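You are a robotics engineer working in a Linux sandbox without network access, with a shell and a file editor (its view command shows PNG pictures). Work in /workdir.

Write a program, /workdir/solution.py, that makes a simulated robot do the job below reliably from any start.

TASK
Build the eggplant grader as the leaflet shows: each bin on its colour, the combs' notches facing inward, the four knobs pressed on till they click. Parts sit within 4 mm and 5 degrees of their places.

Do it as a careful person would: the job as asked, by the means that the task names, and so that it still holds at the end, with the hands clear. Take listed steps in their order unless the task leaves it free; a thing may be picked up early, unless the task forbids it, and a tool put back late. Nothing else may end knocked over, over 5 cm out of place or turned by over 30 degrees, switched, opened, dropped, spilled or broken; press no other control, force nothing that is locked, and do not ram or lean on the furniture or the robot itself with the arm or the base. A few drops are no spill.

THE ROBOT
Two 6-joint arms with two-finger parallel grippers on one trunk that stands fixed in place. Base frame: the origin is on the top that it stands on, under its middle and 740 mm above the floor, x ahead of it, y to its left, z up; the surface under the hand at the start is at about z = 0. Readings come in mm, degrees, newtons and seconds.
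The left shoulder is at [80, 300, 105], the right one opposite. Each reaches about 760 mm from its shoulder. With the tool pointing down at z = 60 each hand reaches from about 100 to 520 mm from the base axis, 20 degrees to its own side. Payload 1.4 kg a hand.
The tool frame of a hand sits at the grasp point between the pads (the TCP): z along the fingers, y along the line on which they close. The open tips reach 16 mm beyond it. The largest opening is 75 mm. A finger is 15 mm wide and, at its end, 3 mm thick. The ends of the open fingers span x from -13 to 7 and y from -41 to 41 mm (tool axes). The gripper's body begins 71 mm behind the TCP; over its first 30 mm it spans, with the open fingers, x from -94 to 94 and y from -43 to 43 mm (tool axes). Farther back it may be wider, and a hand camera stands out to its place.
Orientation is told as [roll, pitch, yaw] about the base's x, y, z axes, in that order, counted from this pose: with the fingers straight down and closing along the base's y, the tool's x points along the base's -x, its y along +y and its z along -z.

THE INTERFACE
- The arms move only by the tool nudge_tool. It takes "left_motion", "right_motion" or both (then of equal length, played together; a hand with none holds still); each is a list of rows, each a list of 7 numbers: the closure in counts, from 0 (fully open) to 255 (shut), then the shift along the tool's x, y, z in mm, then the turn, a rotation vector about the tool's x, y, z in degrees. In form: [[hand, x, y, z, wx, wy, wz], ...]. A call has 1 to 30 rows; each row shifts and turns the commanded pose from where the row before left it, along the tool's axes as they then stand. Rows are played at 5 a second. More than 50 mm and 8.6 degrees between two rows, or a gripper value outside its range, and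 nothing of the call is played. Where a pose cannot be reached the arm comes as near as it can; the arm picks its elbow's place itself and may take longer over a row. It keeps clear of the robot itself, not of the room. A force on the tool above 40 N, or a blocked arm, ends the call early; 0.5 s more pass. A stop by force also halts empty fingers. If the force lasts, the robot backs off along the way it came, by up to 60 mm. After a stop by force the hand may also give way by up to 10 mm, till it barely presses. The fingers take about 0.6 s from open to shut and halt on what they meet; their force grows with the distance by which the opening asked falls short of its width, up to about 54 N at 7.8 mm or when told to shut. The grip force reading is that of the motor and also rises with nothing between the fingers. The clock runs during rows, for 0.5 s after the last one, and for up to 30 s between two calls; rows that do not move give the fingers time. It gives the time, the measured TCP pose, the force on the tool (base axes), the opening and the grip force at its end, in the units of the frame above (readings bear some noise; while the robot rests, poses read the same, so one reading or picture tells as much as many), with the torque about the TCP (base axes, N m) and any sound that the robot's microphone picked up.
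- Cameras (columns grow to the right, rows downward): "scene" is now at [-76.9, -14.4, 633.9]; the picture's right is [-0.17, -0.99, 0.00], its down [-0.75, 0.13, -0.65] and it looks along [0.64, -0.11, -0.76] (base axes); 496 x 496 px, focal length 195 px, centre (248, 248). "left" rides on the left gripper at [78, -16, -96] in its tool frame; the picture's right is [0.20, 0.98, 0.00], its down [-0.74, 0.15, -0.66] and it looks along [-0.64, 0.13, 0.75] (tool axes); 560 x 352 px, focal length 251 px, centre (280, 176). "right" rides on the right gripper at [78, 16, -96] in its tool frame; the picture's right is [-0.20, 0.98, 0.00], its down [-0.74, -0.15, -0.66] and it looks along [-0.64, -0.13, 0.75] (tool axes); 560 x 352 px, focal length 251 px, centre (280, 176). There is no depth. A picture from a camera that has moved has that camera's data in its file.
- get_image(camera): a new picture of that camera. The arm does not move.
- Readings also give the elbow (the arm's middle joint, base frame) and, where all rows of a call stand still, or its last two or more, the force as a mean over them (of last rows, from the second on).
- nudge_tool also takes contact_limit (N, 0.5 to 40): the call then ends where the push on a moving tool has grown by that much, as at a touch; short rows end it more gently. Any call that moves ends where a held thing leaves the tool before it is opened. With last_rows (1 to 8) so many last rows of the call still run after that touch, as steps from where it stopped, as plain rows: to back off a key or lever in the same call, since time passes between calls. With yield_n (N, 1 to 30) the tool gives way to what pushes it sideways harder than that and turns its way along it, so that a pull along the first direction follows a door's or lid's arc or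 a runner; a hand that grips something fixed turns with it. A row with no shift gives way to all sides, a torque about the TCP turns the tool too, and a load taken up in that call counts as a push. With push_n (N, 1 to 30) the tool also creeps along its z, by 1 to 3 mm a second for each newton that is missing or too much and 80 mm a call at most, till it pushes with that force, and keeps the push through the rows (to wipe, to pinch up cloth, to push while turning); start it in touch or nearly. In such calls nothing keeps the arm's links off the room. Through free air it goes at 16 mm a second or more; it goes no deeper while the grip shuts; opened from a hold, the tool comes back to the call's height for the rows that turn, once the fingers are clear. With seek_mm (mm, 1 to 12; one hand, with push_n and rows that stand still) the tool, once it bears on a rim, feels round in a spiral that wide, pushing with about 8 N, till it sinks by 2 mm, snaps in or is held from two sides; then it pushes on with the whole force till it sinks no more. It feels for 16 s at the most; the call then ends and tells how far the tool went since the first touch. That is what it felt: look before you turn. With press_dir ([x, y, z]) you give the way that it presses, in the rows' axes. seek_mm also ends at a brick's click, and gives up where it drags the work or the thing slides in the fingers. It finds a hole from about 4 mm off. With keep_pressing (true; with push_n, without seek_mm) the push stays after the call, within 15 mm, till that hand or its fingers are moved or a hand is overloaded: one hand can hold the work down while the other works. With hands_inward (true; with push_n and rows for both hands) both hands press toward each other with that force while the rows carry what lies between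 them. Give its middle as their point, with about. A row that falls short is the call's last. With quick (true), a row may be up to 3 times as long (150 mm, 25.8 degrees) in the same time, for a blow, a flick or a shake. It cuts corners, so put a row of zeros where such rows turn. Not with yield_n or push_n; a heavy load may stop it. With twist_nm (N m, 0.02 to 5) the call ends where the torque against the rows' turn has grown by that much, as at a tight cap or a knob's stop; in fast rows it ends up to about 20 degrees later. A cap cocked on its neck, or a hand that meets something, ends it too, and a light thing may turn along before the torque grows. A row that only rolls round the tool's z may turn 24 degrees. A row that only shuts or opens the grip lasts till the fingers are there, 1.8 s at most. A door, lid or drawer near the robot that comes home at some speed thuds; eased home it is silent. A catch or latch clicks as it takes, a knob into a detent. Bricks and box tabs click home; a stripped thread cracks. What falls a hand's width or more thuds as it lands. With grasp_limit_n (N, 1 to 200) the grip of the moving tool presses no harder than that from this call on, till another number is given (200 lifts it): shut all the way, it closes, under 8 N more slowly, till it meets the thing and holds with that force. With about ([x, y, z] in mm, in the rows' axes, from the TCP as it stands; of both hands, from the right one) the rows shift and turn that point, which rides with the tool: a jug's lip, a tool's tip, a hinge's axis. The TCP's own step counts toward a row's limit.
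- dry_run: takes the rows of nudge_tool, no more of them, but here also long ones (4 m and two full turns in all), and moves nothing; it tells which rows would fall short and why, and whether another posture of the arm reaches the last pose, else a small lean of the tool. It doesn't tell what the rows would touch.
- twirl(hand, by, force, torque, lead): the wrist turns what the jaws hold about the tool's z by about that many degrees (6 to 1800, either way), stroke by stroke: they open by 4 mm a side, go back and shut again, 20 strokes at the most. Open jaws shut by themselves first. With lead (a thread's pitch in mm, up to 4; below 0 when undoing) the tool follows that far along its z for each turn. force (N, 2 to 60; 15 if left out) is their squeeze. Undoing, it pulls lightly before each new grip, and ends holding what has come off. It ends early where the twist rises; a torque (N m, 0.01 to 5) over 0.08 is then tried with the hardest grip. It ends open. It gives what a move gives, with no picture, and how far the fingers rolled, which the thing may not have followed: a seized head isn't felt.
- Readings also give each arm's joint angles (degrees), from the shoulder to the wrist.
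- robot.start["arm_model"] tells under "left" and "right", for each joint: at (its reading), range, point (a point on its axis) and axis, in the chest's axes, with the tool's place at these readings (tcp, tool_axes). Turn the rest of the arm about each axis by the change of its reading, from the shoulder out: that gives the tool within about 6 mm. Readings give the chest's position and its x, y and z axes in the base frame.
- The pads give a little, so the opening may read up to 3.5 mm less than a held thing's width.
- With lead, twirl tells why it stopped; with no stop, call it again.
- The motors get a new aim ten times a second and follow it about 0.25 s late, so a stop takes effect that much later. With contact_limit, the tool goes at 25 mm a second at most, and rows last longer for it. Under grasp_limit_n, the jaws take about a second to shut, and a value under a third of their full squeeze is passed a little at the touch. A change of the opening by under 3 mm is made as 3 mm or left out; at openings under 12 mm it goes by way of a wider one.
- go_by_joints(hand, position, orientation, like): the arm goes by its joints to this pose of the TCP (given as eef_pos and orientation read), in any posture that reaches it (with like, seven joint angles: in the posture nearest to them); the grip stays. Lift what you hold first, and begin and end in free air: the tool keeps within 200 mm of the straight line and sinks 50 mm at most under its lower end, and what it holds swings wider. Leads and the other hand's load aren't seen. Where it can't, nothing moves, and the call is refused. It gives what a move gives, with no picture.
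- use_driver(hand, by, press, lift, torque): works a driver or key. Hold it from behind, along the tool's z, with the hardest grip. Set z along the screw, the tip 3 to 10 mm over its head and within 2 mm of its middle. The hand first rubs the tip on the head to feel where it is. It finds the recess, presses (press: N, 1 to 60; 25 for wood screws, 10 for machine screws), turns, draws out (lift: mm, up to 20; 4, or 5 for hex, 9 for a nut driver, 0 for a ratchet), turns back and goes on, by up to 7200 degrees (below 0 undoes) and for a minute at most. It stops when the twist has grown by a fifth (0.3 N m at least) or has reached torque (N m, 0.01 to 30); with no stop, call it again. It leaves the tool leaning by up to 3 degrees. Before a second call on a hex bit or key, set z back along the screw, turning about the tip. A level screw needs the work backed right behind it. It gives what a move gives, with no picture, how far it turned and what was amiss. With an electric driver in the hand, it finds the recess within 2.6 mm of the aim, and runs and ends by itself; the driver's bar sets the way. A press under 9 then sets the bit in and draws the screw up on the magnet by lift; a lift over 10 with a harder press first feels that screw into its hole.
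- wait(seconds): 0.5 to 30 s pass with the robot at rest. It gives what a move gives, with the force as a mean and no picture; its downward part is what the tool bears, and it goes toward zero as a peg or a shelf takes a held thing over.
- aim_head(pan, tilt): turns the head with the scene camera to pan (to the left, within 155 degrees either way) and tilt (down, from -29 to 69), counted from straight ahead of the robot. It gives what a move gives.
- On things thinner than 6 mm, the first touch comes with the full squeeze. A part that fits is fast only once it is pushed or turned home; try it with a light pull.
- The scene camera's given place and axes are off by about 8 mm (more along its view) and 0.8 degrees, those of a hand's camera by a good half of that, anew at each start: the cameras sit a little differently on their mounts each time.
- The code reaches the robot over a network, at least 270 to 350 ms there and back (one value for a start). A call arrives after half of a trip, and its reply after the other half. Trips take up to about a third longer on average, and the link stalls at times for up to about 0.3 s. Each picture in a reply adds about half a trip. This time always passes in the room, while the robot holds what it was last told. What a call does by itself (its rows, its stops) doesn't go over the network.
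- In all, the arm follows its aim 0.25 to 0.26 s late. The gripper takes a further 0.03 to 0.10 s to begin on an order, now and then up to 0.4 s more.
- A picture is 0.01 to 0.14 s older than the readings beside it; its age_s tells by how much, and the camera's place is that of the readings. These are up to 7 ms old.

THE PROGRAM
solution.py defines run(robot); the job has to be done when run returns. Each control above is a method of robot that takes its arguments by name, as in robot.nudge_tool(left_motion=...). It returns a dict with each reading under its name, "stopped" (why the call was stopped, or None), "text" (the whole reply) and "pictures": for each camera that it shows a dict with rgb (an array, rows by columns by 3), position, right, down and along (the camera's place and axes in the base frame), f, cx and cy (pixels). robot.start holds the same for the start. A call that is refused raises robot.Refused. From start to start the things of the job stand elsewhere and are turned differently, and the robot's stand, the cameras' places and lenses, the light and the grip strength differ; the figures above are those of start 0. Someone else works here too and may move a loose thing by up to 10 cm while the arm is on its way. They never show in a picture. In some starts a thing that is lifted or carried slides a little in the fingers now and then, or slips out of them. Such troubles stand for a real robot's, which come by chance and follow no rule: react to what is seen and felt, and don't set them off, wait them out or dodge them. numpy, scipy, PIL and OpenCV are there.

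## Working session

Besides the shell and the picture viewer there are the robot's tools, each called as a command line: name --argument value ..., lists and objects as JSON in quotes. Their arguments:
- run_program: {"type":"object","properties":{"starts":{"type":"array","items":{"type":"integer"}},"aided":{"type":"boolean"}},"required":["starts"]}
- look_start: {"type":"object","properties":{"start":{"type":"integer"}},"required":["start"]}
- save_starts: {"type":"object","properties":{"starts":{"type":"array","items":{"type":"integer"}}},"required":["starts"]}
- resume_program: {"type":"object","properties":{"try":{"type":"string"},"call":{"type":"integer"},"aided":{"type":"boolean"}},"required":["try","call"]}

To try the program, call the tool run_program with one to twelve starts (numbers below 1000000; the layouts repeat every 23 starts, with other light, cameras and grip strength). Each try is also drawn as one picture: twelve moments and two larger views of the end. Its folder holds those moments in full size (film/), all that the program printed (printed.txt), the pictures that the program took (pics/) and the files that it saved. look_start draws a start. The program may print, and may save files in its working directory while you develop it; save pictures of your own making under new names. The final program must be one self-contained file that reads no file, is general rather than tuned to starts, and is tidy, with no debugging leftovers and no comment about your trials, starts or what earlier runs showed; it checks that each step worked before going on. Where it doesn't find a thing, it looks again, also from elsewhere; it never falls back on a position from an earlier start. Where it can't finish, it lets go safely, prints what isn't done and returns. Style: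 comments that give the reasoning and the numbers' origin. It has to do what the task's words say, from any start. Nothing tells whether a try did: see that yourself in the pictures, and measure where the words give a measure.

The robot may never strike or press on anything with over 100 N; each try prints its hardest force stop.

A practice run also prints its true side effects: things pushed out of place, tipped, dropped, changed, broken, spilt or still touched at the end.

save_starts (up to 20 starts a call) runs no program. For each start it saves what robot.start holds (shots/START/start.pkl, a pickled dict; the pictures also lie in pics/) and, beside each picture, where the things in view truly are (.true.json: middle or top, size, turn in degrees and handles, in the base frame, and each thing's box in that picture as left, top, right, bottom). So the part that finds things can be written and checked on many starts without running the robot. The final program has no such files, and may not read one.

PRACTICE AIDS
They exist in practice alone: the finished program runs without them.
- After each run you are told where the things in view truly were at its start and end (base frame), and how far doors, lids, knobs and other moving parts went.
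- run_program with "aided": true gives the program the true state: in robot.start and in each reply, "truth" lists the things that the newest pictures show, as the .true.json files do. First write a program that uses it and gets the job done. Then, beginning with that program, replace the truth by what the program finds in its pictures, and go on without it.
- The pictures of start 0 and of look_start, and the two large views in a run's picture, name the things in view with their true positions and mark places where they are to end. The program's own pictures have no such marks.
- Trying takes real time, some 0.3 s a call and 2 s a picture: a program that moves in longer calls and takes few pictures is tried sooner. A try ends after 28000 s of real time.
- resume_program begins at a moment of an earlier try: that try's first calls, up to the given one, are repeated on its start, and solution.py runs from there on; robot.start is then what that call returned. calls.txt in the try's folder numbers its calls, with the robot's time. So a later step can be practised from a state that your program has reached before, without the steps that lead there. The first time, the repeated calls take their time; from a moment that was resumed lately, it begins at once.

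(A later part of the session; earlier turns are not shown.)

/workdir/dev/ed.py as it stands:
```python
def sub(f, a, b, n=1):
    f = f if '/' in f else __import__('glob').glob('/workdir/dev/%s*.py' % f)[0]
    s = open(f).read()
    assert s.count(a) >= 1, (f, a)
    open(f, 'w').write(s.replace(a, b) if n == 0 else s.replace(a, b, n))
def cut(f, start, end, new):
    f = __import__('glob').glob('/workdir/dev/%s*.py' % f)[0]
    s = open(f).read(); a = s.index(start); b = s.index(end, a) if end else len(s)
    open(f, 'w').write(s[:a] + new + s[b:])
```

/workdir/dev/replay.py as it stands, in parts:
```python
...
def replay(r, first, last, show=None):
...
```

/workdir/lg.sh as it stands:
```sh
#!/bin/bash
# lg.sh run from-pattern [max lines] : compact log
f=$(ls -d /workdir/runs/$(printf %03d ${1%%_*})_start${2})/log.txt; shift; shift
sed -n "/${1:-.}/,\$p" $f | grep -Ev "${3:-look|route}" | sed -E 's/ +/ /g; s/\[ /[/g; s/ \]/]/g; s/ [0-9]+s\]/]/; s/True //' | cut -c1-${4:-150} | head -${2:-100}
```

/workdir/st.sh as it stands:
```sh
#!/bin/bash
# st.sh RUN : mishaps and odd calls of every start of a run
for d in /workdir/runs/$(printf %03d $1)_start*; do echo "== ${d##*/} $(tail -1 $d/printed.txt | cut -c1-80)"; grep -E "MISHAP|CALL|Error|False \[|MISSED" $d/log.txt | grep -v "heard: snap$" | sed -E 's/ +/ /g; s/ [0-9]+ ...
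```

run_program --starts '[2,3,4,5,6,7,8,9]' --aided true

```text
start 2: the program ran to its end; ended at 1519 s after 705 calls; force stops 0; side effects: none; picture: runs/025_start2/film.png
truly, at the start (base frame, mm): grader base middle [313.0, -98.0, 16.0], turned -94.0 degrees; size bin middle [441.0, -473.0, 20.0], turned -4.0 degrees; size bin middle [213.0, -344.0, 20.0], turned -81.0 degrees; size bin middle [313.0, -545.0, 20.0], turned 172.0 degrees; size bin middle [611.0, -484.0, 20.0], turned 21.0 degrees; tall comb middle [302.0, 173.0, 72.0], turned -87.0 degrees; keeper bar middle [349.0, 231.0, 7.0], turned -86.0 degrees; short comb middle [304.0, 119.0, 60.0], turned -87.0 degrees; keeper bar middle [306.0, 357.0, 7.0], turned 38.0 degrees; grading rod middle [548.0, 238.0, 18.0], turned 173.0 degrees; grading rod middle [579.0, 234.0, 18.0], turned 173.0 degrees; grading rod middle [610.0, 230.0, 18.0], turned 173.0 degrees; grading rod middle [640.0, 226.0, 18.0], turned 173.0 degrees; push knob middle [465.0, -348.0, 9.0], turned 174.0 degrees; push knob middle [410.0, -324.0, 9.0], turned -148.0 degrees; comb holder middle [303.0, 146.0, 11.0], turned -87.0 degrees
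truly, at the end (base frame, mm): grader base middle [313.0, -98.0, 16.0], turned -94.0 degrees; size bin middle [319.0, -8.0, 32.0], turned 86.0 degrees; size bin middle [316.0, -66.0, 32.0], turned -94.0 degrees; size bin middle [311.0, -127.0, 34.0], turned -92.0 degrees; size bin middle [308.0, -189.0, 32.0], turned 86.0 degrees; tall comb middle [323.0, 40.0, 76.0], turned -94.0 degrees; keeper bar middle [304.0, -237.0, 99.0], turned 86.0 degrees; short comb middle [304.0, -237.0, 64.0], turned -94.0 degrees; keeper bar middle [323.0, 40.0, 124.0], turned 86.0 degrees; grading rod middle [294.0, -98.0, 97.0], turned 4.0 degrees; grading rod middle [335.0, -100.0, 97.0], turned 3.0 degrees; grading rod middle [253.0, -96.0, 97.0], turned 21.0 degrees; grading rod middle [374.0, -103.0, 97.0], turned 172.0 degrees; push knob middle [398.0, -244.0, 116.0], turned 170.0 degrees; push knob middle [229.0, 46.0, 141.0], turned -22.0 degrees; push knob middle [210.0, -231.0, 116.0], turned -41.0 degrees
truly, parts that move: desk fan speed dial turns from 0 (shut) to 120 (open) degrees: 0 at the start, 0 to 0 on the way, 0 at the end
the blue bin slipped out; trying anew
DONE calls 705 pics 223 clicks 4 1404s

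start 3: the program ran to its end; ended at 476 s after 220 calls; force stops 0; side effects: none; picture: runs/025_start3/film.png
truly, at the start (base frame, mm): grader base middle [363.0, -64.0, 16.0], turned -89.0 degrees; size bin middle [210.0, -381.0, 20.0], turned -77.0 degrees; size bin middle [318.0, -284.0, 20.0], turned -86.0 degrees; size bin middle [272.0, -534.0, 20.0], turned 79.0 degrees; size bin middle [625.0, -414.0, 20.0], turned 130.0 degrees; tall comb middle [327.0, 214.0, 72.0], turned -87.0 degrees; keeper bar middle [247.0, 330.0, 7.0], turned -95.0 degrees; short comb middle [330.0, 160.0, 60.0], turned -87.0 degrees; keeper bar middle [402.0, 375.0, 7.0], turned -6.0 degrees; grading rod middle [507.0, 316.0, 18.0], turned 165.0 degrees; grading rod middle [537.0, 308.0, 18.0], turned 165.0 degrees; grading rod middle [567.0, 299.0, 18.0], turned 165.0 degrees; grading rod middle [596.0, 291.0, 18.0], turned 165.0 degrees; push knob middle [471.0, -329.0, 9.0], turned -174.0 degrees; push knob middle [474.0, -268.0, 9.0], turned 105.0 degrees; push knob middle [507.0, -175.0, 9.0], turned -90.0 degrees
truly, at the end (base frame, mm): grader base middle [363.0, -64.0, 16.0], turned -89.0 degrees; size bin middle [359.0, 27.0, 32.0], turned -89.0 degrees; size bin middle [364.0, -33.0, 32.0], turned -89.0 degrees; size bin middle [363.0, -95.0, 32.0], turned -89.0 degrees; size bin middle [366.0, -155.0, 32.0], turned -89.0 degrees; tall comb middle [361.0, 75.0, 76.0], turned -89.0 degrees; keeper bar middle [247.0, 330.0, 7.0], turned -95.0 degrees; short comb middle [330.0, 160.0, 60.0], turned -87.0 degrees; keeper bar middle [402.0, 375.0, 7.0], turned -6.0 degrees; grading rod middle [507.0, 316.0, 18.0], turned 165.0 degrees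; grading rod middle [537.0, 308.0, 18.0], turned 165.0 degrees; grading rod middle [567.0, 299.0, 18.0], turned 165.0 degrees; grading rod middle [596.0, 291.0, 18.0], turned 165.0 degrees; push knob middle [474.0, -268.0, 9.0], turned 105.0 degrees; push knob middle [507.0, -175.0, 9.0], turned -90.0 degrees; comb holder middle [329.0, 187.0, 11.0], turned -87.0 degrees
no free way for the right arm; trying anew
no free way for the right arm; trying anew
no free way for the right arm; trying anew
no free way for the right arm; trying anew
no free way for the right arm; trying anew
no free way for the right arm; trying anew
no free way for the right arm; trying anew
no free way for the right arm; trying anew
no free way for the right arm; trying anew
no free way for the right arm; trying anew
^^^^^^^^^^^^^^^^^^
  File "solution.py", line 2643, in g
    r = f(self, *a, **k)
  File "solution.py", line 2643, in g
    r = f(self, *a, **k)
  File "solution.py", line 2290, in install
    raise Mishap(f"the {part.name} is not in its place")
<run_path>.Mishap: the white comb is not in its place

calls 220 pics 72 clicks 0 403s

start 4: the program ran to its end; ended at 1460 s after 709 calls; force stops 0; side effects: none; picture: runs/025_start4/film.png
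truly, at the start (base frame, mm): grader base middle [335.0, -107.0, 16.0], turned -95.0 degrees; size bin middle [202.0, -417.0, 20.0], turned -103.0 degrees; size bin middle [301.0, -325.0, 20.0], turned -89.0 degrees; size bin middle [295.0, -506.0, 20.0], turned -91.0 degrees; size bin middle [585.0, -515.0, 20.0], turned -154.0 degrees; tall comb middle [333.0, 185.0, 72.0], turned -83.0 degrees; keeper bar middle [280.0, 255.0, 7.0], turned -83.0 degrees; short comb middle [339.0, 131.0, 60.0], turned -83.0 degrees; keeper bar middle [295.0, 385.0, 7.0], turned -70.0 degrees; grading rod middle [519.0, 234.0, 18.0], turned -177.0 degrees; grading rod middle [550.0, 236.0, 18.0], turned -177.0 degrees; grading rod middle [580.0, 237.0, 18.0], turned -177.0 degrees; grading rod middle [611.0, 239.0, 18.0], turned -177.0 degrees; push knob middle [312.0, -424.0, 9.0], turned -30.0 degrees; push knob middle [420.0, -539.0, 9.0], turned -128.0 degrees; push knob middle [509.0, -188.0, 9.0], turned -76.0 degrees
truly, at the end (base frame, mm): grader base middle [335.0, -107.0, 16.0], turned -95.0 degrees; size bin middle [344.0, -17.0, 32.0], turned -95.0 degrees; size bin middle [338.0, -76.0, 32.0], turned -95.0 degrees; size bin middle [334.0, -136.0, 32.0], turned -95.0 degrees; size bin middle [329.0, -198.0, 32.0], turned -95.0 degrees; tall comb middle [348.0, 32.0, 76.0], turned -95.0 degrees; keeper bar middle [347.0, 31.0, 124.0], turned -95.0 degrees; short comb middle [324.0, -246.0, 64.0], turned -95.0 degrees; keeper bar middle [323.0, -245.0, 99.0], turned 85.0 degrees; grading rod middle [357.0, -108.0, 98.0], turned 146.0 degrees; grading rod middle [274.0, -104.0, 97.0], turned 20.0 degrees; grading rod middle [397.0, -113.0, 97.0], turned 31.0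 degrees; grading rod middle [316.0, -107.0, 97.0], turned 163.0 degrees; push knob middle [230.0, -238.0, 116.0], turned -50.0 degrees; push knob middle [254.0, 40.0, 141.0], turned -58.0 degrees; push knob middle [418.0, -253.0, 116.0], turned -157.0 degrees
DONE calls 709 pics 218 clicks 4 1391s

start 5: the program ran to its end; ended at 2358 s after 1210 calls; force stops 0; side effects: none; picture: runs/025_start5/film.png
truly, at the start (base frame, mm): grader base middle [349.0, -101.0, 16.0], turned -91.0 degrees; size bin middle [286.0, -411.0, 20.0], turned -87.0 degrees; size bin middle [278.0, -311.0, 20.0], turned -90.0 degrees; size bin middle [539.0, -557.0, 20.0], turned -156.0 degrees; size bin middle [261.0, -539.0, 20.0], turned 103.0 degrees; tall comb middle [319.0, 187.0, 72.0], turned -89.0 degrees; keeper bar middle [339.0, 343.0, 7.0], turned 70.0 degrees; short comb middle [320.0, 133.0, 60.0], turned -89.0 degrees; keeper bar middle [344.0, 259.0, 7.0], turned 83.0 degrees; grading rod middle [518.0, 220.0, 18.0], turned -173.0 degrees; grading rod middle [549.0, 223.0, 18.0], turned -173.0 degrees; grading rod middle [580.0, 227.0, 18.0], turned -173.0 degrees; grading rod middle [611.0, 230.0, 18.0], turned -173.0 degrees; push knob middle [434.0, -378.0, 9.0], turned 165.0 degrees; push knob middle [457.0, -310.0, 9.0], turned -9.0 degrees; push knob middle [178.0, -66.0, 9.0], turned 71.0 degrees
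truly, at the end (base frame, mm): grader base middle [349.0, -101.0, 16.0], turned -91.0 degrees; size bin middle [351.0, -8.0, 32.0], turned -91.0 degrees; size bin middle [350.0, -71.0, 32.0], turned -91.0 degrees; size bin middle [349.0, -130.0, 32.0], turned -91.0 degrees; size bin middle [345.0, -193.0, 32.0], turned -91.0 degrees; tall comb middle [351.0, 38.0, 76.0], turned -91.0 degrees; keeper bar middle [350.0, 38.0, 124.0], turned 90.0 degrees; short comb middle [347.0, -240.0, 64.0], turned -91.0 degrees; keeper bar middle [347.0, -239.0, 99.0], turned -91.0 degrees; grading rod middle [410.0, -102.0, 97.0], turned 35.0 degrees; grading rod middle [330.0, -101.0, 97.0], turned 147.0 degrees; grading rod middle [288.0, -101.0, 97.0], turned 144.0 degrees; grading rod middle [371.0, -101.0, 97.0], turned 171.0 degrees; push knob middle [257.0, 39.0, 141.0], turned 149.0 degrees; push knob middle [441.0, -241.0, 116.0], turned -25.0 degrees; push knob middle [253.0, -238.0, 116.0], turned 17.0 degrees
the keeper bar does not go into its place; trying anew
DONE calls 1210 pics 379 clicks 4 2354s

start 6: the program ran to its end; ended at 2703 s after 1180 calls; force stops 0; side effects: none; picture: runs/025_start6/film.png
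truly, at the start (base frame, mm): grader base middle [309.0, -105.0, 16.0], turned -89.0 degrees; size bin middle [254.0, -433.0, 20.0], turned -81.0 degrees; size bin middle [215.0, -327.0, 20.0], turned 79.0 degrees; size bin middle [466.0, -570.0, 20.0], turned -151.0 degrees; size bin middle [525.0, -433.0, 20.0], turned -90.0 degrees; tall comb middle [306.0, 169.0, 72.0], turned -85.0 degrees; keeper bar middle [328.0, 234.0, 7.0], turned -90.0 degrees; short comb middle [311.0, 115.0, 60.0], turned -85.0 degrees; keeper bar middle [335.0, 369.0, 7.0], turned -151.0 degrees; grading rod middle [497.0, 284.0, 18.0], turned 164.0 degrees; grading rod middle [526.0, 276.0, 18.0], turned 164.0 degrees; grading rod middle [556.0, 267.0, 18.0], turned 164.0 degrees; grading rod middle [586.0, 259.0, 18.0], turned 164.0 degrees; push knob middle [213.0, -535.0, 9.0], turned 34.0 degrees; push knob middle [461.0, -41.0, 9.0], turned -130.0 degrees; push knob middle [493.0, -228.0, 9.0], turned -137.0 degrees
truly, at the end (base frame, mm): grader base middle [310.0, -100.0, 16.0], turned -90.0 degrees; size bin middle [311.0, -5.0, 39.0], turned -95.0 degrees; size bin middle [312.0, -69.0, 32.0], turned -90.0 degrees; size bin middle [310.0, -129.0, 32.0], turned -90.0 degrees; size bin middle [310.0, -191.0, 32.0], turned 89.0 degrees; tall comb middle [311.0, 39.0, 76.0], turned -90.0 degrees; keeper bar middle [310.0, -239.0, 99.0], turned 90.0 degrees; short comb middle [310.0, -239.0, 64.0], turned -90.0 degrees; keeper bar middle [311.0, 39.0, 124.0], turned -90.0 degrees; grading rod middle [371.0, -99.0, 97.0], turned 16.0 degrees; grading rod middle [290.0, -101.0, 97.0], turned 3.0 degrees; grading rod middle [331.0, -99.0, 98.0], turned 12.0 degrees; grading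 rod middle [249.0, -102.0, 97.0], turned 4.0 degrees; push knob middle [217.0, 39.0, 141.0], turned 137.0 degrees; push knob middle [405.0, 39.0, 141.0], turned 154.0 degrees; push knob middle [404.0, -239.0, 116.0], turned 163.0 degrees
DONE calls 1180 pics 252 clicks 4 2867s

start 7: the program ran to its end; ended at 1699 s after 829 calls; force stops 0; side effects: none; picture: runs/025_start7/film.png
truly, at the start (base frame, mm): grader base middle [341.0, -21.0, 16.0], turned -88.0 degrees; size bin middle [242.0, -351.0, 20.0], turned -90.0 degrees; size bin middle [209.0, -273.0, 20.0], turned 89.0 degrees; size bin middle [115.0, -482.0, 20.0], turned -79.0 degrees; size bin middle [478.0, -429.0, 20.0], turned -100.0 degrees; tall comb middle [292.0, 263.0, 72.0], turned -87.0 degrees; keeper bar middle [295.0, 330.0, 7.0], turned -83.0 degrees; short comb middle [295.0, 209.0, 60.0], turned -87.0 degrees; keeper bar middle [163.0, 451.0, 7.0], turned -122.0 degrees; grading rod middle [498.0, 325.0, 18.0], turned -167.0 degrees; grading rod middle [528.0, 333.0, 18.0], turned -167.0 degrees; grading rod middle [558.0, 340.0, 18.0], turned -167.0 degrees; grading rod middle [588.0, 347.0, 18.0], turned -167.0 degrees; push knob middle [461.0, -272.0, 9.0], turned 13.0 degrees; push knob middle [363.0, -381.0, 9.0], turned 17.0 degrees; push knob middle [416.0, -237.0, 9.0], turned 178.0 degrees
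truly, at the end (base frame, mm): grader base middle [341.0, -21.0, 16.0], turned -88.0 degrees; size bin middle [339.0, 69.0, 32.0], turned -88.0 degrees; size bin middle [339.0, 9.0, 32.0], turned -88.0 degrees; size bin middle [341.0, -51.0, 32.0], turned 92.0 degrees; size bin middle [344.0, -112.0, 32.0], turned -88.0 degrees; tall comb middle [336.0, 117.0, 76.0], turned -88.0 degrees; keeper bar middle [336.0, 116.0, 124.0], turned -88.0 degrees; short comb middle [345.0, -160.0, 64.0], turned -88.0 degrees; keeper bar middle [346.0, -160.0, 99.0], turned 92.0 degrees; grading rod middle [280.0, -25.0, 97.0], turned 146.0 degrees; grading rod middle [322.0, -23.0, 97.0], turned 170.0 degrees; grading rod middle [403.0, -18.0, 97.0], turned 149.0 degrees; grading rod middle [362.0, -22.0, 97.0], turned 174.0 degrees; push knob middle [430.0, 120.0, 141.0], turned -73.0 degrees; push knob middle [243.0, 114.0, 141.0], turned 109.0 degrees; push knob middle [251.0, -164.0, 116.0], turned -179.0 degrees
no free way for the left arm; trying anew
DONE calls 829 pics 257 clicks 4 1566s

start 8: the program ran to its end; ended at 1605 s after 776 calls; force stops 0; side effects: none; picture: runs/025_start8/film.png
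truly, at the start (base frame, mm): grader base middle [305.0, -102.0, 16.0], turned -90.0 degrees; size bin middle [218.0, -404.0, 20.0], turned -87.0 degrees; size bin middle [249.0, -318.0, 20.0], turned -90.0 degrees; size bin middle [317.0, -588.0, 20.0], turned -3.0 degrees; size bin middle [498.0, -463.0, 20.0], turned -107.0 degrees; tall comb middle [276.0, 182.0, 72.0], turned -83.0 degrees; keeper bar middle [304.0, 251.0, 7.0], turned -84.0 degrees; short comb middle [283.0, 128.0, 60.0], turned -83.0 degrees; keeper bar middle [314.0, 366.0, 7.0], turned -78.0 degrees; grading rod middle [453.0, 220.0, 18.0], turned 180.0 degrees; grading rod middle [484.0, 220.0, 18.0], turned 180.0 degrees; grading rod middle [515.0, 220.0, 18.0], turned 180.0 degrees; grading rod middle [546.0, 220.0, 18.0], turned 180.0 degrees; push knob middle [369.0, -361.0, 9.0], turned 122.0 degrees; push knob middle [384.0, -419.0, 9.0], turned 86.0 degrees; push knob middle [409.0, -575.0, 9.0], turned 22.0 degrees
truly, at the end (base frame, mm): grader base middle [305.0, -102.0, 16.0], turned -90.0 degrees; size bin middle [303.0, -11.0, 32.0], turned -90.0 degrees; size bin middle [307.0, -72.0, 32.0], turned -90.0 degrees; size bin middle [306.0, -132.0, 32.0], turned 90.0 degrees; size bin middle [305.0, -192.0, 32.0], turned -90.0 degrees; tall comb middle [305.0, 37.0, 76.0], turned -90.0 degrees; keeper bar middle [304.0, -242.0, 99.0], turned 90.0 degrees; short comb middle [304.0, -241.0, 64.0], turned -90.0 degrees; keeper bar middle [305.0, 37.0, 124.0], turned -90.0 degrees; grading rod middle [366.0, -101.0, 97.0], turned 35.0 degrees; grading rod middle [243.0, -104.0, 97.0], turned 26.0 degrees; grading rod middle [326.0, -102.0, 98.0], turned 151.0 degrees;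 grading rod middle [284.0, -103.0, 97.0], turned 29.0 degrees; push knob middle [211.0, 37.0, 141.0], turned 166.0 degrees; push knob middle [398.0, -241.0, 116.0], turned 56.0 degrees; push knob middle [399.0, 37.0, 141.0], turned 96.0 degrees
DONE calls 776 pics 243 clicks 4 1601s

start 9: the program ran to its end; ended at 1651 s after 705 calls; force stops 0; side effects: none; picture: runs/025_start9/film.png
truly, at the start (base frame, mm): grader base middle [216.0, 4.0, 16.0], turned 91.0 degrees; size bin middle [266.0, -319.0, 20.0], turned -82.0 degrees; size bin middle [282.0, -214.0, 20.0], turned -87.0 degrees; size bin middle [226.0, -468.0, 20.0], turned 118.0 degrees; size bin middle [527.0, -414.0, 20.0], turned 154.0 degrees; tall comb middle [273.0, 282.0, 72.0], turned -81.0 degrees; keeper bar middle [330.0, 343.0, 7.0], turned -90.0 degrees; short comb middle [280.0, 229.0, 60.0], turned -81.0 degrees; keeper bar middle [276.0, 400.0, 7.0], turned 86.0 degrees; grading rod middle [574.0, 351.0, 18.0], turned 155.0 degrees; grading rod middle [602.0, 338.0, 18.0], turned 155.0 degrees; grading rod middle [630.0, 325.0, 18.0], turned 155.0 degrees; grading rod middle [658.0, 312.0, 18.0], turned 155.0 degrees; push knob middle [446.0, 64.0, 9.0], turned -88.0 degrees; push knob middle [383.0, 65.0, 9.0], turned 146.0 degrees; push knob middle [460.0, -264.0, 9.0], turned 173.0 degrees
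truly, at the end (base frame, mm): grader base middle [216.0, 4.0, 16.0], turned 91.0 degrees; size bin middle [217.0, -88.0, 32.0], turned -90.0 degrees; size bin middle [217.0, -27.0, 32.0], turned -89.0 degrees; size bin middle [216.0, 34.0, 32.0], turned 91.0 degrees; size bin middle [215.0, 94.0, 32.0], turned -89.0 degrees; tall comb middle [219.0, -138.0, 77.0], turned 91.0 degrees; keeper bar middle [215.0, 143.0, 99.0], turned -89.0 degrees; short comb middle [214.0, 143.0, 64.0], turned 91.0 degrees; keeper bar middle [276.0, 400.0, 7.0], turned 86.0 degrees; grading rod middle [196.0, 5.0, 98.0], turned -167.0 degrees; grading rod middle [277.0, 7.0, 97.0], turned -11.0 degrees; grading rod middle [155.0, 2.0, 98.0], turned 4.0 degrees; grading rod middle [237.0, 0.0, 98.0], turned -11.0 degrees; push knob middle [446.0, 64.0, 9.0], turned -88.0 degrees; push knob middle [383.0, 65.0, 9.0], turned 146.0 degrees; push knob middle [460.0, -264.0, 9.0], turned 173.0 degrees
the fingers missed the rod; trying anew
no way to take the keeper bar to its place; trying anew
no way to take the keeper bar to its place; trying anew
no way to take the keeper bar to its place; trying anew
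no way to take the keeper bar to its place; trying anew
no way to take the keeper bar to its place; trying anew
no way to take the keeper bar to its place; trying anew
no way to take the keeper bar to its place; trying anew
no way to take the keeper bar to its place; trying anew
no way to take the keeper bar to its place; trying anew
no way to take the keeper bar to its place; trying anew
^^^^^^^^^^^^^^^^^^
  File "solution.py", line 2643, in g
    r = f(self, *a, **k)
  File "solution.py", line 2643, in g
    r = f(self, *a, **k)
  File "solution.py", line 2290, in install
    raise Mishap(f"the {part.name} is not in its place")
<run_path>.Mishap: the keeper bar is not in its place

calls 705 pics 216 clicks 0 1444s
```

```bash
cd /workdir; ./st.sh 25
```

```text
== 025_start2 DONE calls 705 pics 223 clicks 4 1404s
[145 p48] CALL nudge_tool stopped in row 23 (right hand): the held thing left the tool; the commanded pose is now the measured one stopped in row 23 (right hand): the hel
[145 p48] MISHAP the blue bin slipped out
[169 p55] MISSED base
[186 p62] MISSED orangeb
[238 p77] MISSED redbin
[581 p192] MISSED rod
== 025_start3 calls 220 pics 72 clicks 0 403s
[220 p72] MISHAP no free way for the right arm
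[220 p72] MISHAP the white comb is not in its place
== 025_start4 DONE calls 709 pics 218 clicks 4 1391s
[473 p153] MISSED rod rod
== 025_start5 DONE calls 1210 pics 379 clicks 4 2354s
[208 p70] SITS green comb False [-4.3 0.6 -1.1 -4.1 0.6 0.9]
[245 p82] SITS green comb False [ 6.2 -1.2 0.8 6.4 -1.2 -1.2]
[284 p94] SITS green comb False [ 6.2 -0.9 1. 6.5 -0.9 -1.3]
[328 p107] SITS green comb False [ 6.8 0.3 1.1 6.8 0.3 -0.5]
[364 p120] SITS green comb False [-5.5 1.1 -1.9 -4.4 1.1 0.5]
[455 p149] MISHAP no free way for the right arm
[866 p276] MISHAP the keeper bar does not go into its place
[872 p278] MISSED rod
[1040 p331] MISSED bluebin
[1110 p351] MISSED orangeb bluebin
[1159 p364] MISSED rod
== 025_start6 DONE calls 1180 pics 252 clicks 4 2867s
[574 p66] MISSED yellowb
[581 p67] SITS orange bin False [-3.5 1.3 -1.5 -0.7 1.2 1.3]
[584 p68] MISSED yellowb
[1107 p230] MISSED yellowb rod
[1109 p231] MISSED yellowb orangeb redbin
[1114 p232] MISSED yellowb orangeb
[1158 p245] MISSED yellowb
== 025_start7 DONE calls 829 pics 257 clicks 4 1566s
[120 p43] SITS orange bin False [3. 0.8 3.2 3. 0.8 3.5]
[174 p60] SITS red bin False [ 0.2 -0.2 3.7 0.1 -0.2 0.3]
[283 p94] MISHAP no free way for the left arm
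[342 p110] MISSED redbin
[528 p174] MISSED yellowb
[771 p244] MISSED orangeb
[775 p245] MISSED orangeb greenco
[803 p252] MISSED rod
== 025_start8 DONE calls 776 pics 243 clicks 4 1601s
[71 p24] MISSED orangeb
[305 p100] MISSED yellowb
[542 p180] MISSED rod
== 025_start9 calls 705 pics 216 clicks 0 1444s
[82 p28] MISSED keeperb
[84 p29] look left MISSED keeperb
[106 p36] MISSED keeperb
[215 p72] SITS yellow bin False [ 0.2 0.2 0.6 -2.5 0. 7.6]
[461 p138] MISHAP the fingers missed the rod
[560 p166] MISHAP no free way for the right arm
[676 p204] MISHAP no way to take the keeper bar to its place
[693 p211] MISSED keeperb
[693 p211] MISHAP no way to take the keeper bar to its place
[698 p213] MISSED keeperb
[703 p215] MISHAP no way to take the keeper bar to its place
[705 p216] MISHAP the keeper bar is not in its place
```

```bash
cd /workdir
grep -nE "INSTALL| move " runs/025_start6/log.txt | head -12 | cut -c1-130; ./lg.sh 25 6 "INSTALL" 400 "route|look" 130 | awk '{print $2}' | uniq -c | sort -rn | head -5
```

```text
63:[53 p19 110s] INSTALL yellow bin [ 240.8 -437.8    0. ] -> [300.6 -17.3  11.9]
64:[53 p19 110s]  move right cost 0.0 direct lean 8 grasp [-26.4   0.   30. ] lean 8
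97:[79 p27 149s] INSTALL orange bin [ 203.3 -329.5    0. ] -> [300.1 -77.3  11.9]
98:[79 p27 149s]  move right cost 2.0 direct lean 2 grasp [ 10.  -73.8  30. ] lean 2
679:[581 p67 1578s]  move right cost 0.0 direct lean 9 grasp [26.4  0.  30. ] lean 8
716:[608 p75 1621s] INSTALL red bin [ 452.5 -577.7   -0. ] -> [ 301.7 -133.    11.8]
717:[608 p75 1621s]  move right cost 0.1 direct lean 15 grasp [-26.4   0.   30. ] lean 15
753:[634 p83 1661s] INSTALL blue bin [ 513.1 -441.3   -0.3] -> [ 300.3 -193.8   11.7]
754:[634 p83 1661s]  move right cost 2.1 direct lean 8 grasp [-10.   73.8  30. ] lean 8
759:[637 p84 1666s]  move right cost 2.4 direct lean 23 grasp [ 0.  73.8 30. ] lean 23
802:[669 p94 1723s] INSTALL green comb [301.4 166.2   8.3] -> [304.5  36.6  12. ]
803:[669 p94 1723s]  move left cost 0.2 direct lean 15 grasp [ 0.   0.  84.2] lean 15
     28 p55]
     28 p54]
     28 p53]
     28 p52]
     28 p48]
```

```bash
cd /workdir; wc -l dev/p[0-9]*.py; ls runs | tail -20; df -h . | tail -1
```

```text
   197 dev/p10_kin.py
   171 dev/p20_shapes.py
   247 dev/p25_parts.py
   335 dev/p30_vision.py
   170 dev/p40_belief.py
   243 dev/p50_arm.py
   282 dev/p60_world.py
   197 dev/p65_grips.py
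   254 dev/p70_plan.py
   163 dev/p80_survey.py
   236 dev/p85_fitter.py
    93 dev/p90_job.py
  2588 total
015_start0
016_start0
017_start0
018_start0
019_start0
020_start0
021_start0
022_start0
023_start0
024_start1
024_start2
024_start3
025_start2
025_start3
025_start4
025_start5
025_start6
025_start7
025_start8
025_start9
/dev/vda        252G  8.3G   73G  11% /
```

```bash
cd /workdir; cat dev/p85*.py
```

```text
# ---------------------------------------------------------------------------
# Picking a part up and putting it into its seat
# ---------------------------------------------------------------------------

class Fitter:
    def __init__(self, world, planner, scout):
        self.world, self.planner, self.scout = world, planner, scout

    def install(self, part, seat):
        """Bring a part to its seat, by way of the table if it has to be taken anew."""
        banned, move = [], None
        for _ in range(10):
            try:
                self.free_hands()
                for thing in (seat.parent.root(), part):
                    if thing.missed or not thing.found():
                        self.scout.find_again(thing)
                move = self.planner.move(part, seat, banned)
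                if not move:
                    self.scout.look_at(part.pose()[:3, 3], part)
                    raise Mishap(f"no way to take the {part.name} to its place")
                if self.pick(part, move):
                    self.put(part, move.arm, move.seat)
                    if move.seat is seat and self.sits(part, seat):
                        return
            except Mishap as mishap:
                print(f"{mishap}; trying anew")
                banned += [(move.arm, move.grasp)] if move else []
        raise Mishap(f"the {part.name} is not in its place")

    def free_hands(self):
        """Put down on the table what a hand still holds, or note that it is gone."""
        for arm in self.world.arms:
            part = arm.held
            if part and arm.gripping():
                arm.lift = part.grips.weight
                arm.go(self.planner.way_out(arm, arm.pose(), 25), step=5, free=False)
                spot = self.planner.put_down_spot(arm)
                if not spot:
                    raise Mishap(f"no room to put the {part.name} down")
                self.put(part, arm, spot)
            elif part:
                part.attach(None)
                part.missed, arm.held, arm.lift = True, None, 0.0
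                arm.open_to(part.grips.wide)
                arm.go(self.planner.way_out(arm, arm.pose(), 25), free=False)

    def sits(self, part, seat):
        """Whether the pictures show a part in its seat.  Where a click was heard, that tells it better."""
        if not seat.clicks and (part.missed or not seat.holds(part.pose())):
            return False
        part.rests_at(seat.relative(), seat.window[0])
        return True

    def pick(self, part, move):
        """Take a part and lift it.  False if it turned out to lie elsewhere."""
        world, scout, arm, grips = self.world, self.scout, move.arm, part.grips
        world.at_work = [part]
        scout.rest(world.other(arm))
        arm.open_to(grips.wide)
        planned = part.pose()
        scout.travel(arm, arm.solve(backed(planned @ move.grasp)))
        for back in (22, 8):
            world.look(arm)
            shift, angle = gap(part.pose(), planned)
            if part.missed or shift > 12 or angle > 6 and part.period > 1:
                return False
            arm.go(backed(part.pose() @ move.grasp, back), step=6)
        arm.settle(part.pose() @ move.grasp, 1.0, tries=3)
        arm.open_to(0)
        if not max(grips.width - 5, 0.8) < arm.width < grips.width + 2:
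            arm.open_to(grips.wide)
            part.loosen(spread(4, 0, 0, 4))
            arm.go(backed(arm.pose()), step=6)
            raise Mishap(f"the fingers missed the {part.name}")
        self._take_hold(arm, part, move)
        arm.lift = grips.weight
        arm.go(self.planner.way_out(arm, arm.pose(), 30), step=6, free=False)
        world.look(arm)
        return True

    def _take_hold(self, arm, part, move):
        """Believe that the part goes with the hand, squared up between the pads."""
        part.attach(arm, inv(move.alike))
        arm.held, arm.held_width, grasp = part, arm.width, move.alike @ move.grasp
        part.loosen([0.5, 3, 0.5, 2, 0.7, 2])

        def off(x):
            T = part.relative(x) @ grasp
            return np.r_[apply(T, PINCH * UP)[1] / 0.3, T[[0, 2], 1] / np.radians(0.7)]

        self.world.belief.require(off, part.block)

    def _tool_for(self, part, seat, miss):
        return seat.missed_by(miss) @ inv(part.relative())

    def _post_watcher(self, arm, part, seat):
        """Bring the other hand's camera to where it best shows what the arm's own cannot."""
        watcher, planner = self.world.other(arm), self.planner
        now, sunk = arm.joints(), seat.stages()[0].sunk
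        home = self._tool_for(part, seat, 0 * sunk)
        busy = [arm.balls()]
        for T in (home, backed(home)):
            with arm.imagined_at(np.where(np.isnan(arm.solve(T)), now, arm.solve(T))):
                busy.append(arm.balls())
        ends = apply(seat.pose(), seat.points()) + (seat.depth if len(seat.ends) == 1 else 0) * UP
        size = np.ptp(ends, axis=0).max()
        watcher.open_to(15)
        with arm.imagined_at(arm.solve(self._tool_for(part, seat, sunk + 3 * UP))):
            views = planner.best_views(watcher, [ends.mean(0), ends[0], ends[-1]], (135 + 0.2 * size, 260 + 0.4 * size),
                                       part, seat.ends, arm, others=np.concatenate(busy))
        if not self.scout.visit(watcher, views):
            return []
        # The end that shows better goes in first.
        blur = planner.blur(watcher, part, seat.ends)[:, 0, 0]
        seat.ends = [seat.ends[k] for k in np.argsort(blur)]
        return [watcher]

    def put(self, part, arm, seat):
        world = self.world
        world.at_work = [part] + seat.takers()
        clicks = world.clicks
        for _ in range(3):
            eyes = self._approach(part, arm, seat)
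            if self._insert(part, arm, seat, eyes[0]) and self._seat(part, arm, seat):
                break
            arm.go(self.planner.way_out(arm, arm.pose(), seat.depth + 15), step=5, free=False)
            part.loosen(2 * SLIP)
        else:
            raise Mishap(f"the {part.name} does not go into its place")
        if seat.clicks and world.clicks == clicks:
            self._press(part, arm, seat)
        self._let_go(part, arm, seat)
        for eye in eyes[::-1]:
            world.look(eye)
        arm.go(self.planner.way_out(arm, arm.pose(), 0), free=False)

    def _approach(self, part, arm, seat):
        """Bring the part close over its seat.  Gives the cameras that watch it, the better one first."""
        world = self.world
        above = self._tool_for(part, seat, seat.stages()[0].hover[:1] * [0, 0, 1])
        self.scout.travel(arm, arm.solve(self.planner.way_out(arm, above, 16)))
        world.look(arm)
        eyes = ([] if seat.roomy else self._post_watcher(arm, part, seat)) + [arm]
        for eye in eyes[:-1]:
            world.look(eye)
        arm.go(self._tool_for(part, seat, seat.stages()[0].hover + 6 * UP), step=5)
        for eye in eyes[::-1]:
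            world.look(eye)
        return eyes

    def _insert(self, part, arm, seat, eye):
        """Get each end of the part into its opening; false if that fails.

        The wrist is too soft to slide a part about on a rim, so one that lands there is lifted and aimed anew.
        """
        stages = seat.stages()
        hunts = [Hunt(stage.window) for stage in stages]
        end = 0
        for _ in range(9):
            stage, aside = stages[end], np.zeros((len(seat.ends), 3))
            aside[end:, :2] = hunts[end].aim()
            if end and seat.slide:
                arm.go(self._tool_for(part, seat, stage.hover + aside), step=2.5, free=False)
            else:
                self._hover(part, arm, seat, end, stage.hover + aside, eye)
            # The arm gives about 1 mm to the newton, so these few millimetres press only lightly.
            arm.go(self._tool_for(part, seat, stage.sunk + aside), step=2.5, free=False)
            self._touched(part, seat)
            self.world.look(eye)
            if part.missed:
                return False
            done = seat.ends_in(part.pose())
            if done == len(seat.ends):
                return True
            done = min(done, len(stages) - 1)
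            if done == end:
                hunts[end].failed((seat.miss(part.pose()) - stage.hover)[end, :2])
            end = done
        return False

    def _hover(self, part, arm, seat, end, miss, eye):
        """Hold one end right over its opening.  Friction stops the joints a little differently each time."""
        looked = False
        for count in range(24):
            off = (seat.miss(part.pose()) - miss)[end]
            if max(np.hypot(*off[:2] / seat.window), abs(off[2]) / 3) > 0.4 + 0.02 * count:
                arm.go(self._tool_for(part, seat, miss), step=4)
                looked = False
            elif looked or not seat.parent:
                return
            else:
                self.world.look(eye)
                looked = True

    def _touched(self, part, seat):
        part.loosen(PIVOT)
        for taker in seat.takers():
            taker.loosen(taker.give)

    def _seat(self, part, arm, seat):
        """Lower the part all the way, in the middle of its play.  False if the hand stays too high for that.

        An end on a rim would keep the part's middle up by half the depth, however it turns in the fingers.
        """
        arm.go(self._tool_for(part, seat, np.zeros((1, 3))), step=3, free=False)
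        if np.abs(seat.miss(part.pose())).max() > 1.5:
            arm.go(self._tool_for(part, seat, 2.5 * UP[None]), step=3)
        arm.lift = 0.0
        arm.go(self._tool_for(part, seat, np.zeros((1, 3))), step=3, free=False)
        if seat.miss(part.pose())[:, 2].mean() < max(0.38 * seat.depth, 3.8):
            return True
        arm.lift = part.grips.weight
        return False

    def _press(self, part, arm, seat):
        """Press ever harder till it clicks.  Friction takes a sixth, so the last step stays under the stop at 40 N."""
        clicks, home = self.world.clicks, self._tool_for(part, seat, np.zeros((1, 3)))
        for force in (16, 22, 28, 34, 39, 43):
            arm.lift = -force
            if not arm.go(home, free=False) or self.world.clicks > clicks:
                break
        arm.lift = 0.0
        arm.go(home, free=False)
        if self.world.clicks == clicks:
            raise Mishap(f"the {part.name} does not click")

    def _let_go(self, part, arm, seat):
        arm.held = None
        arm.open_to(part.grips.loose)
        self._touched(part, seat)
        part.attach(seat.parent)
        part.loosen(spread(0.7, 1.0, 0.7, 0.4))
        arm.go(backed(arm.pose(), 30), step=6)
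```

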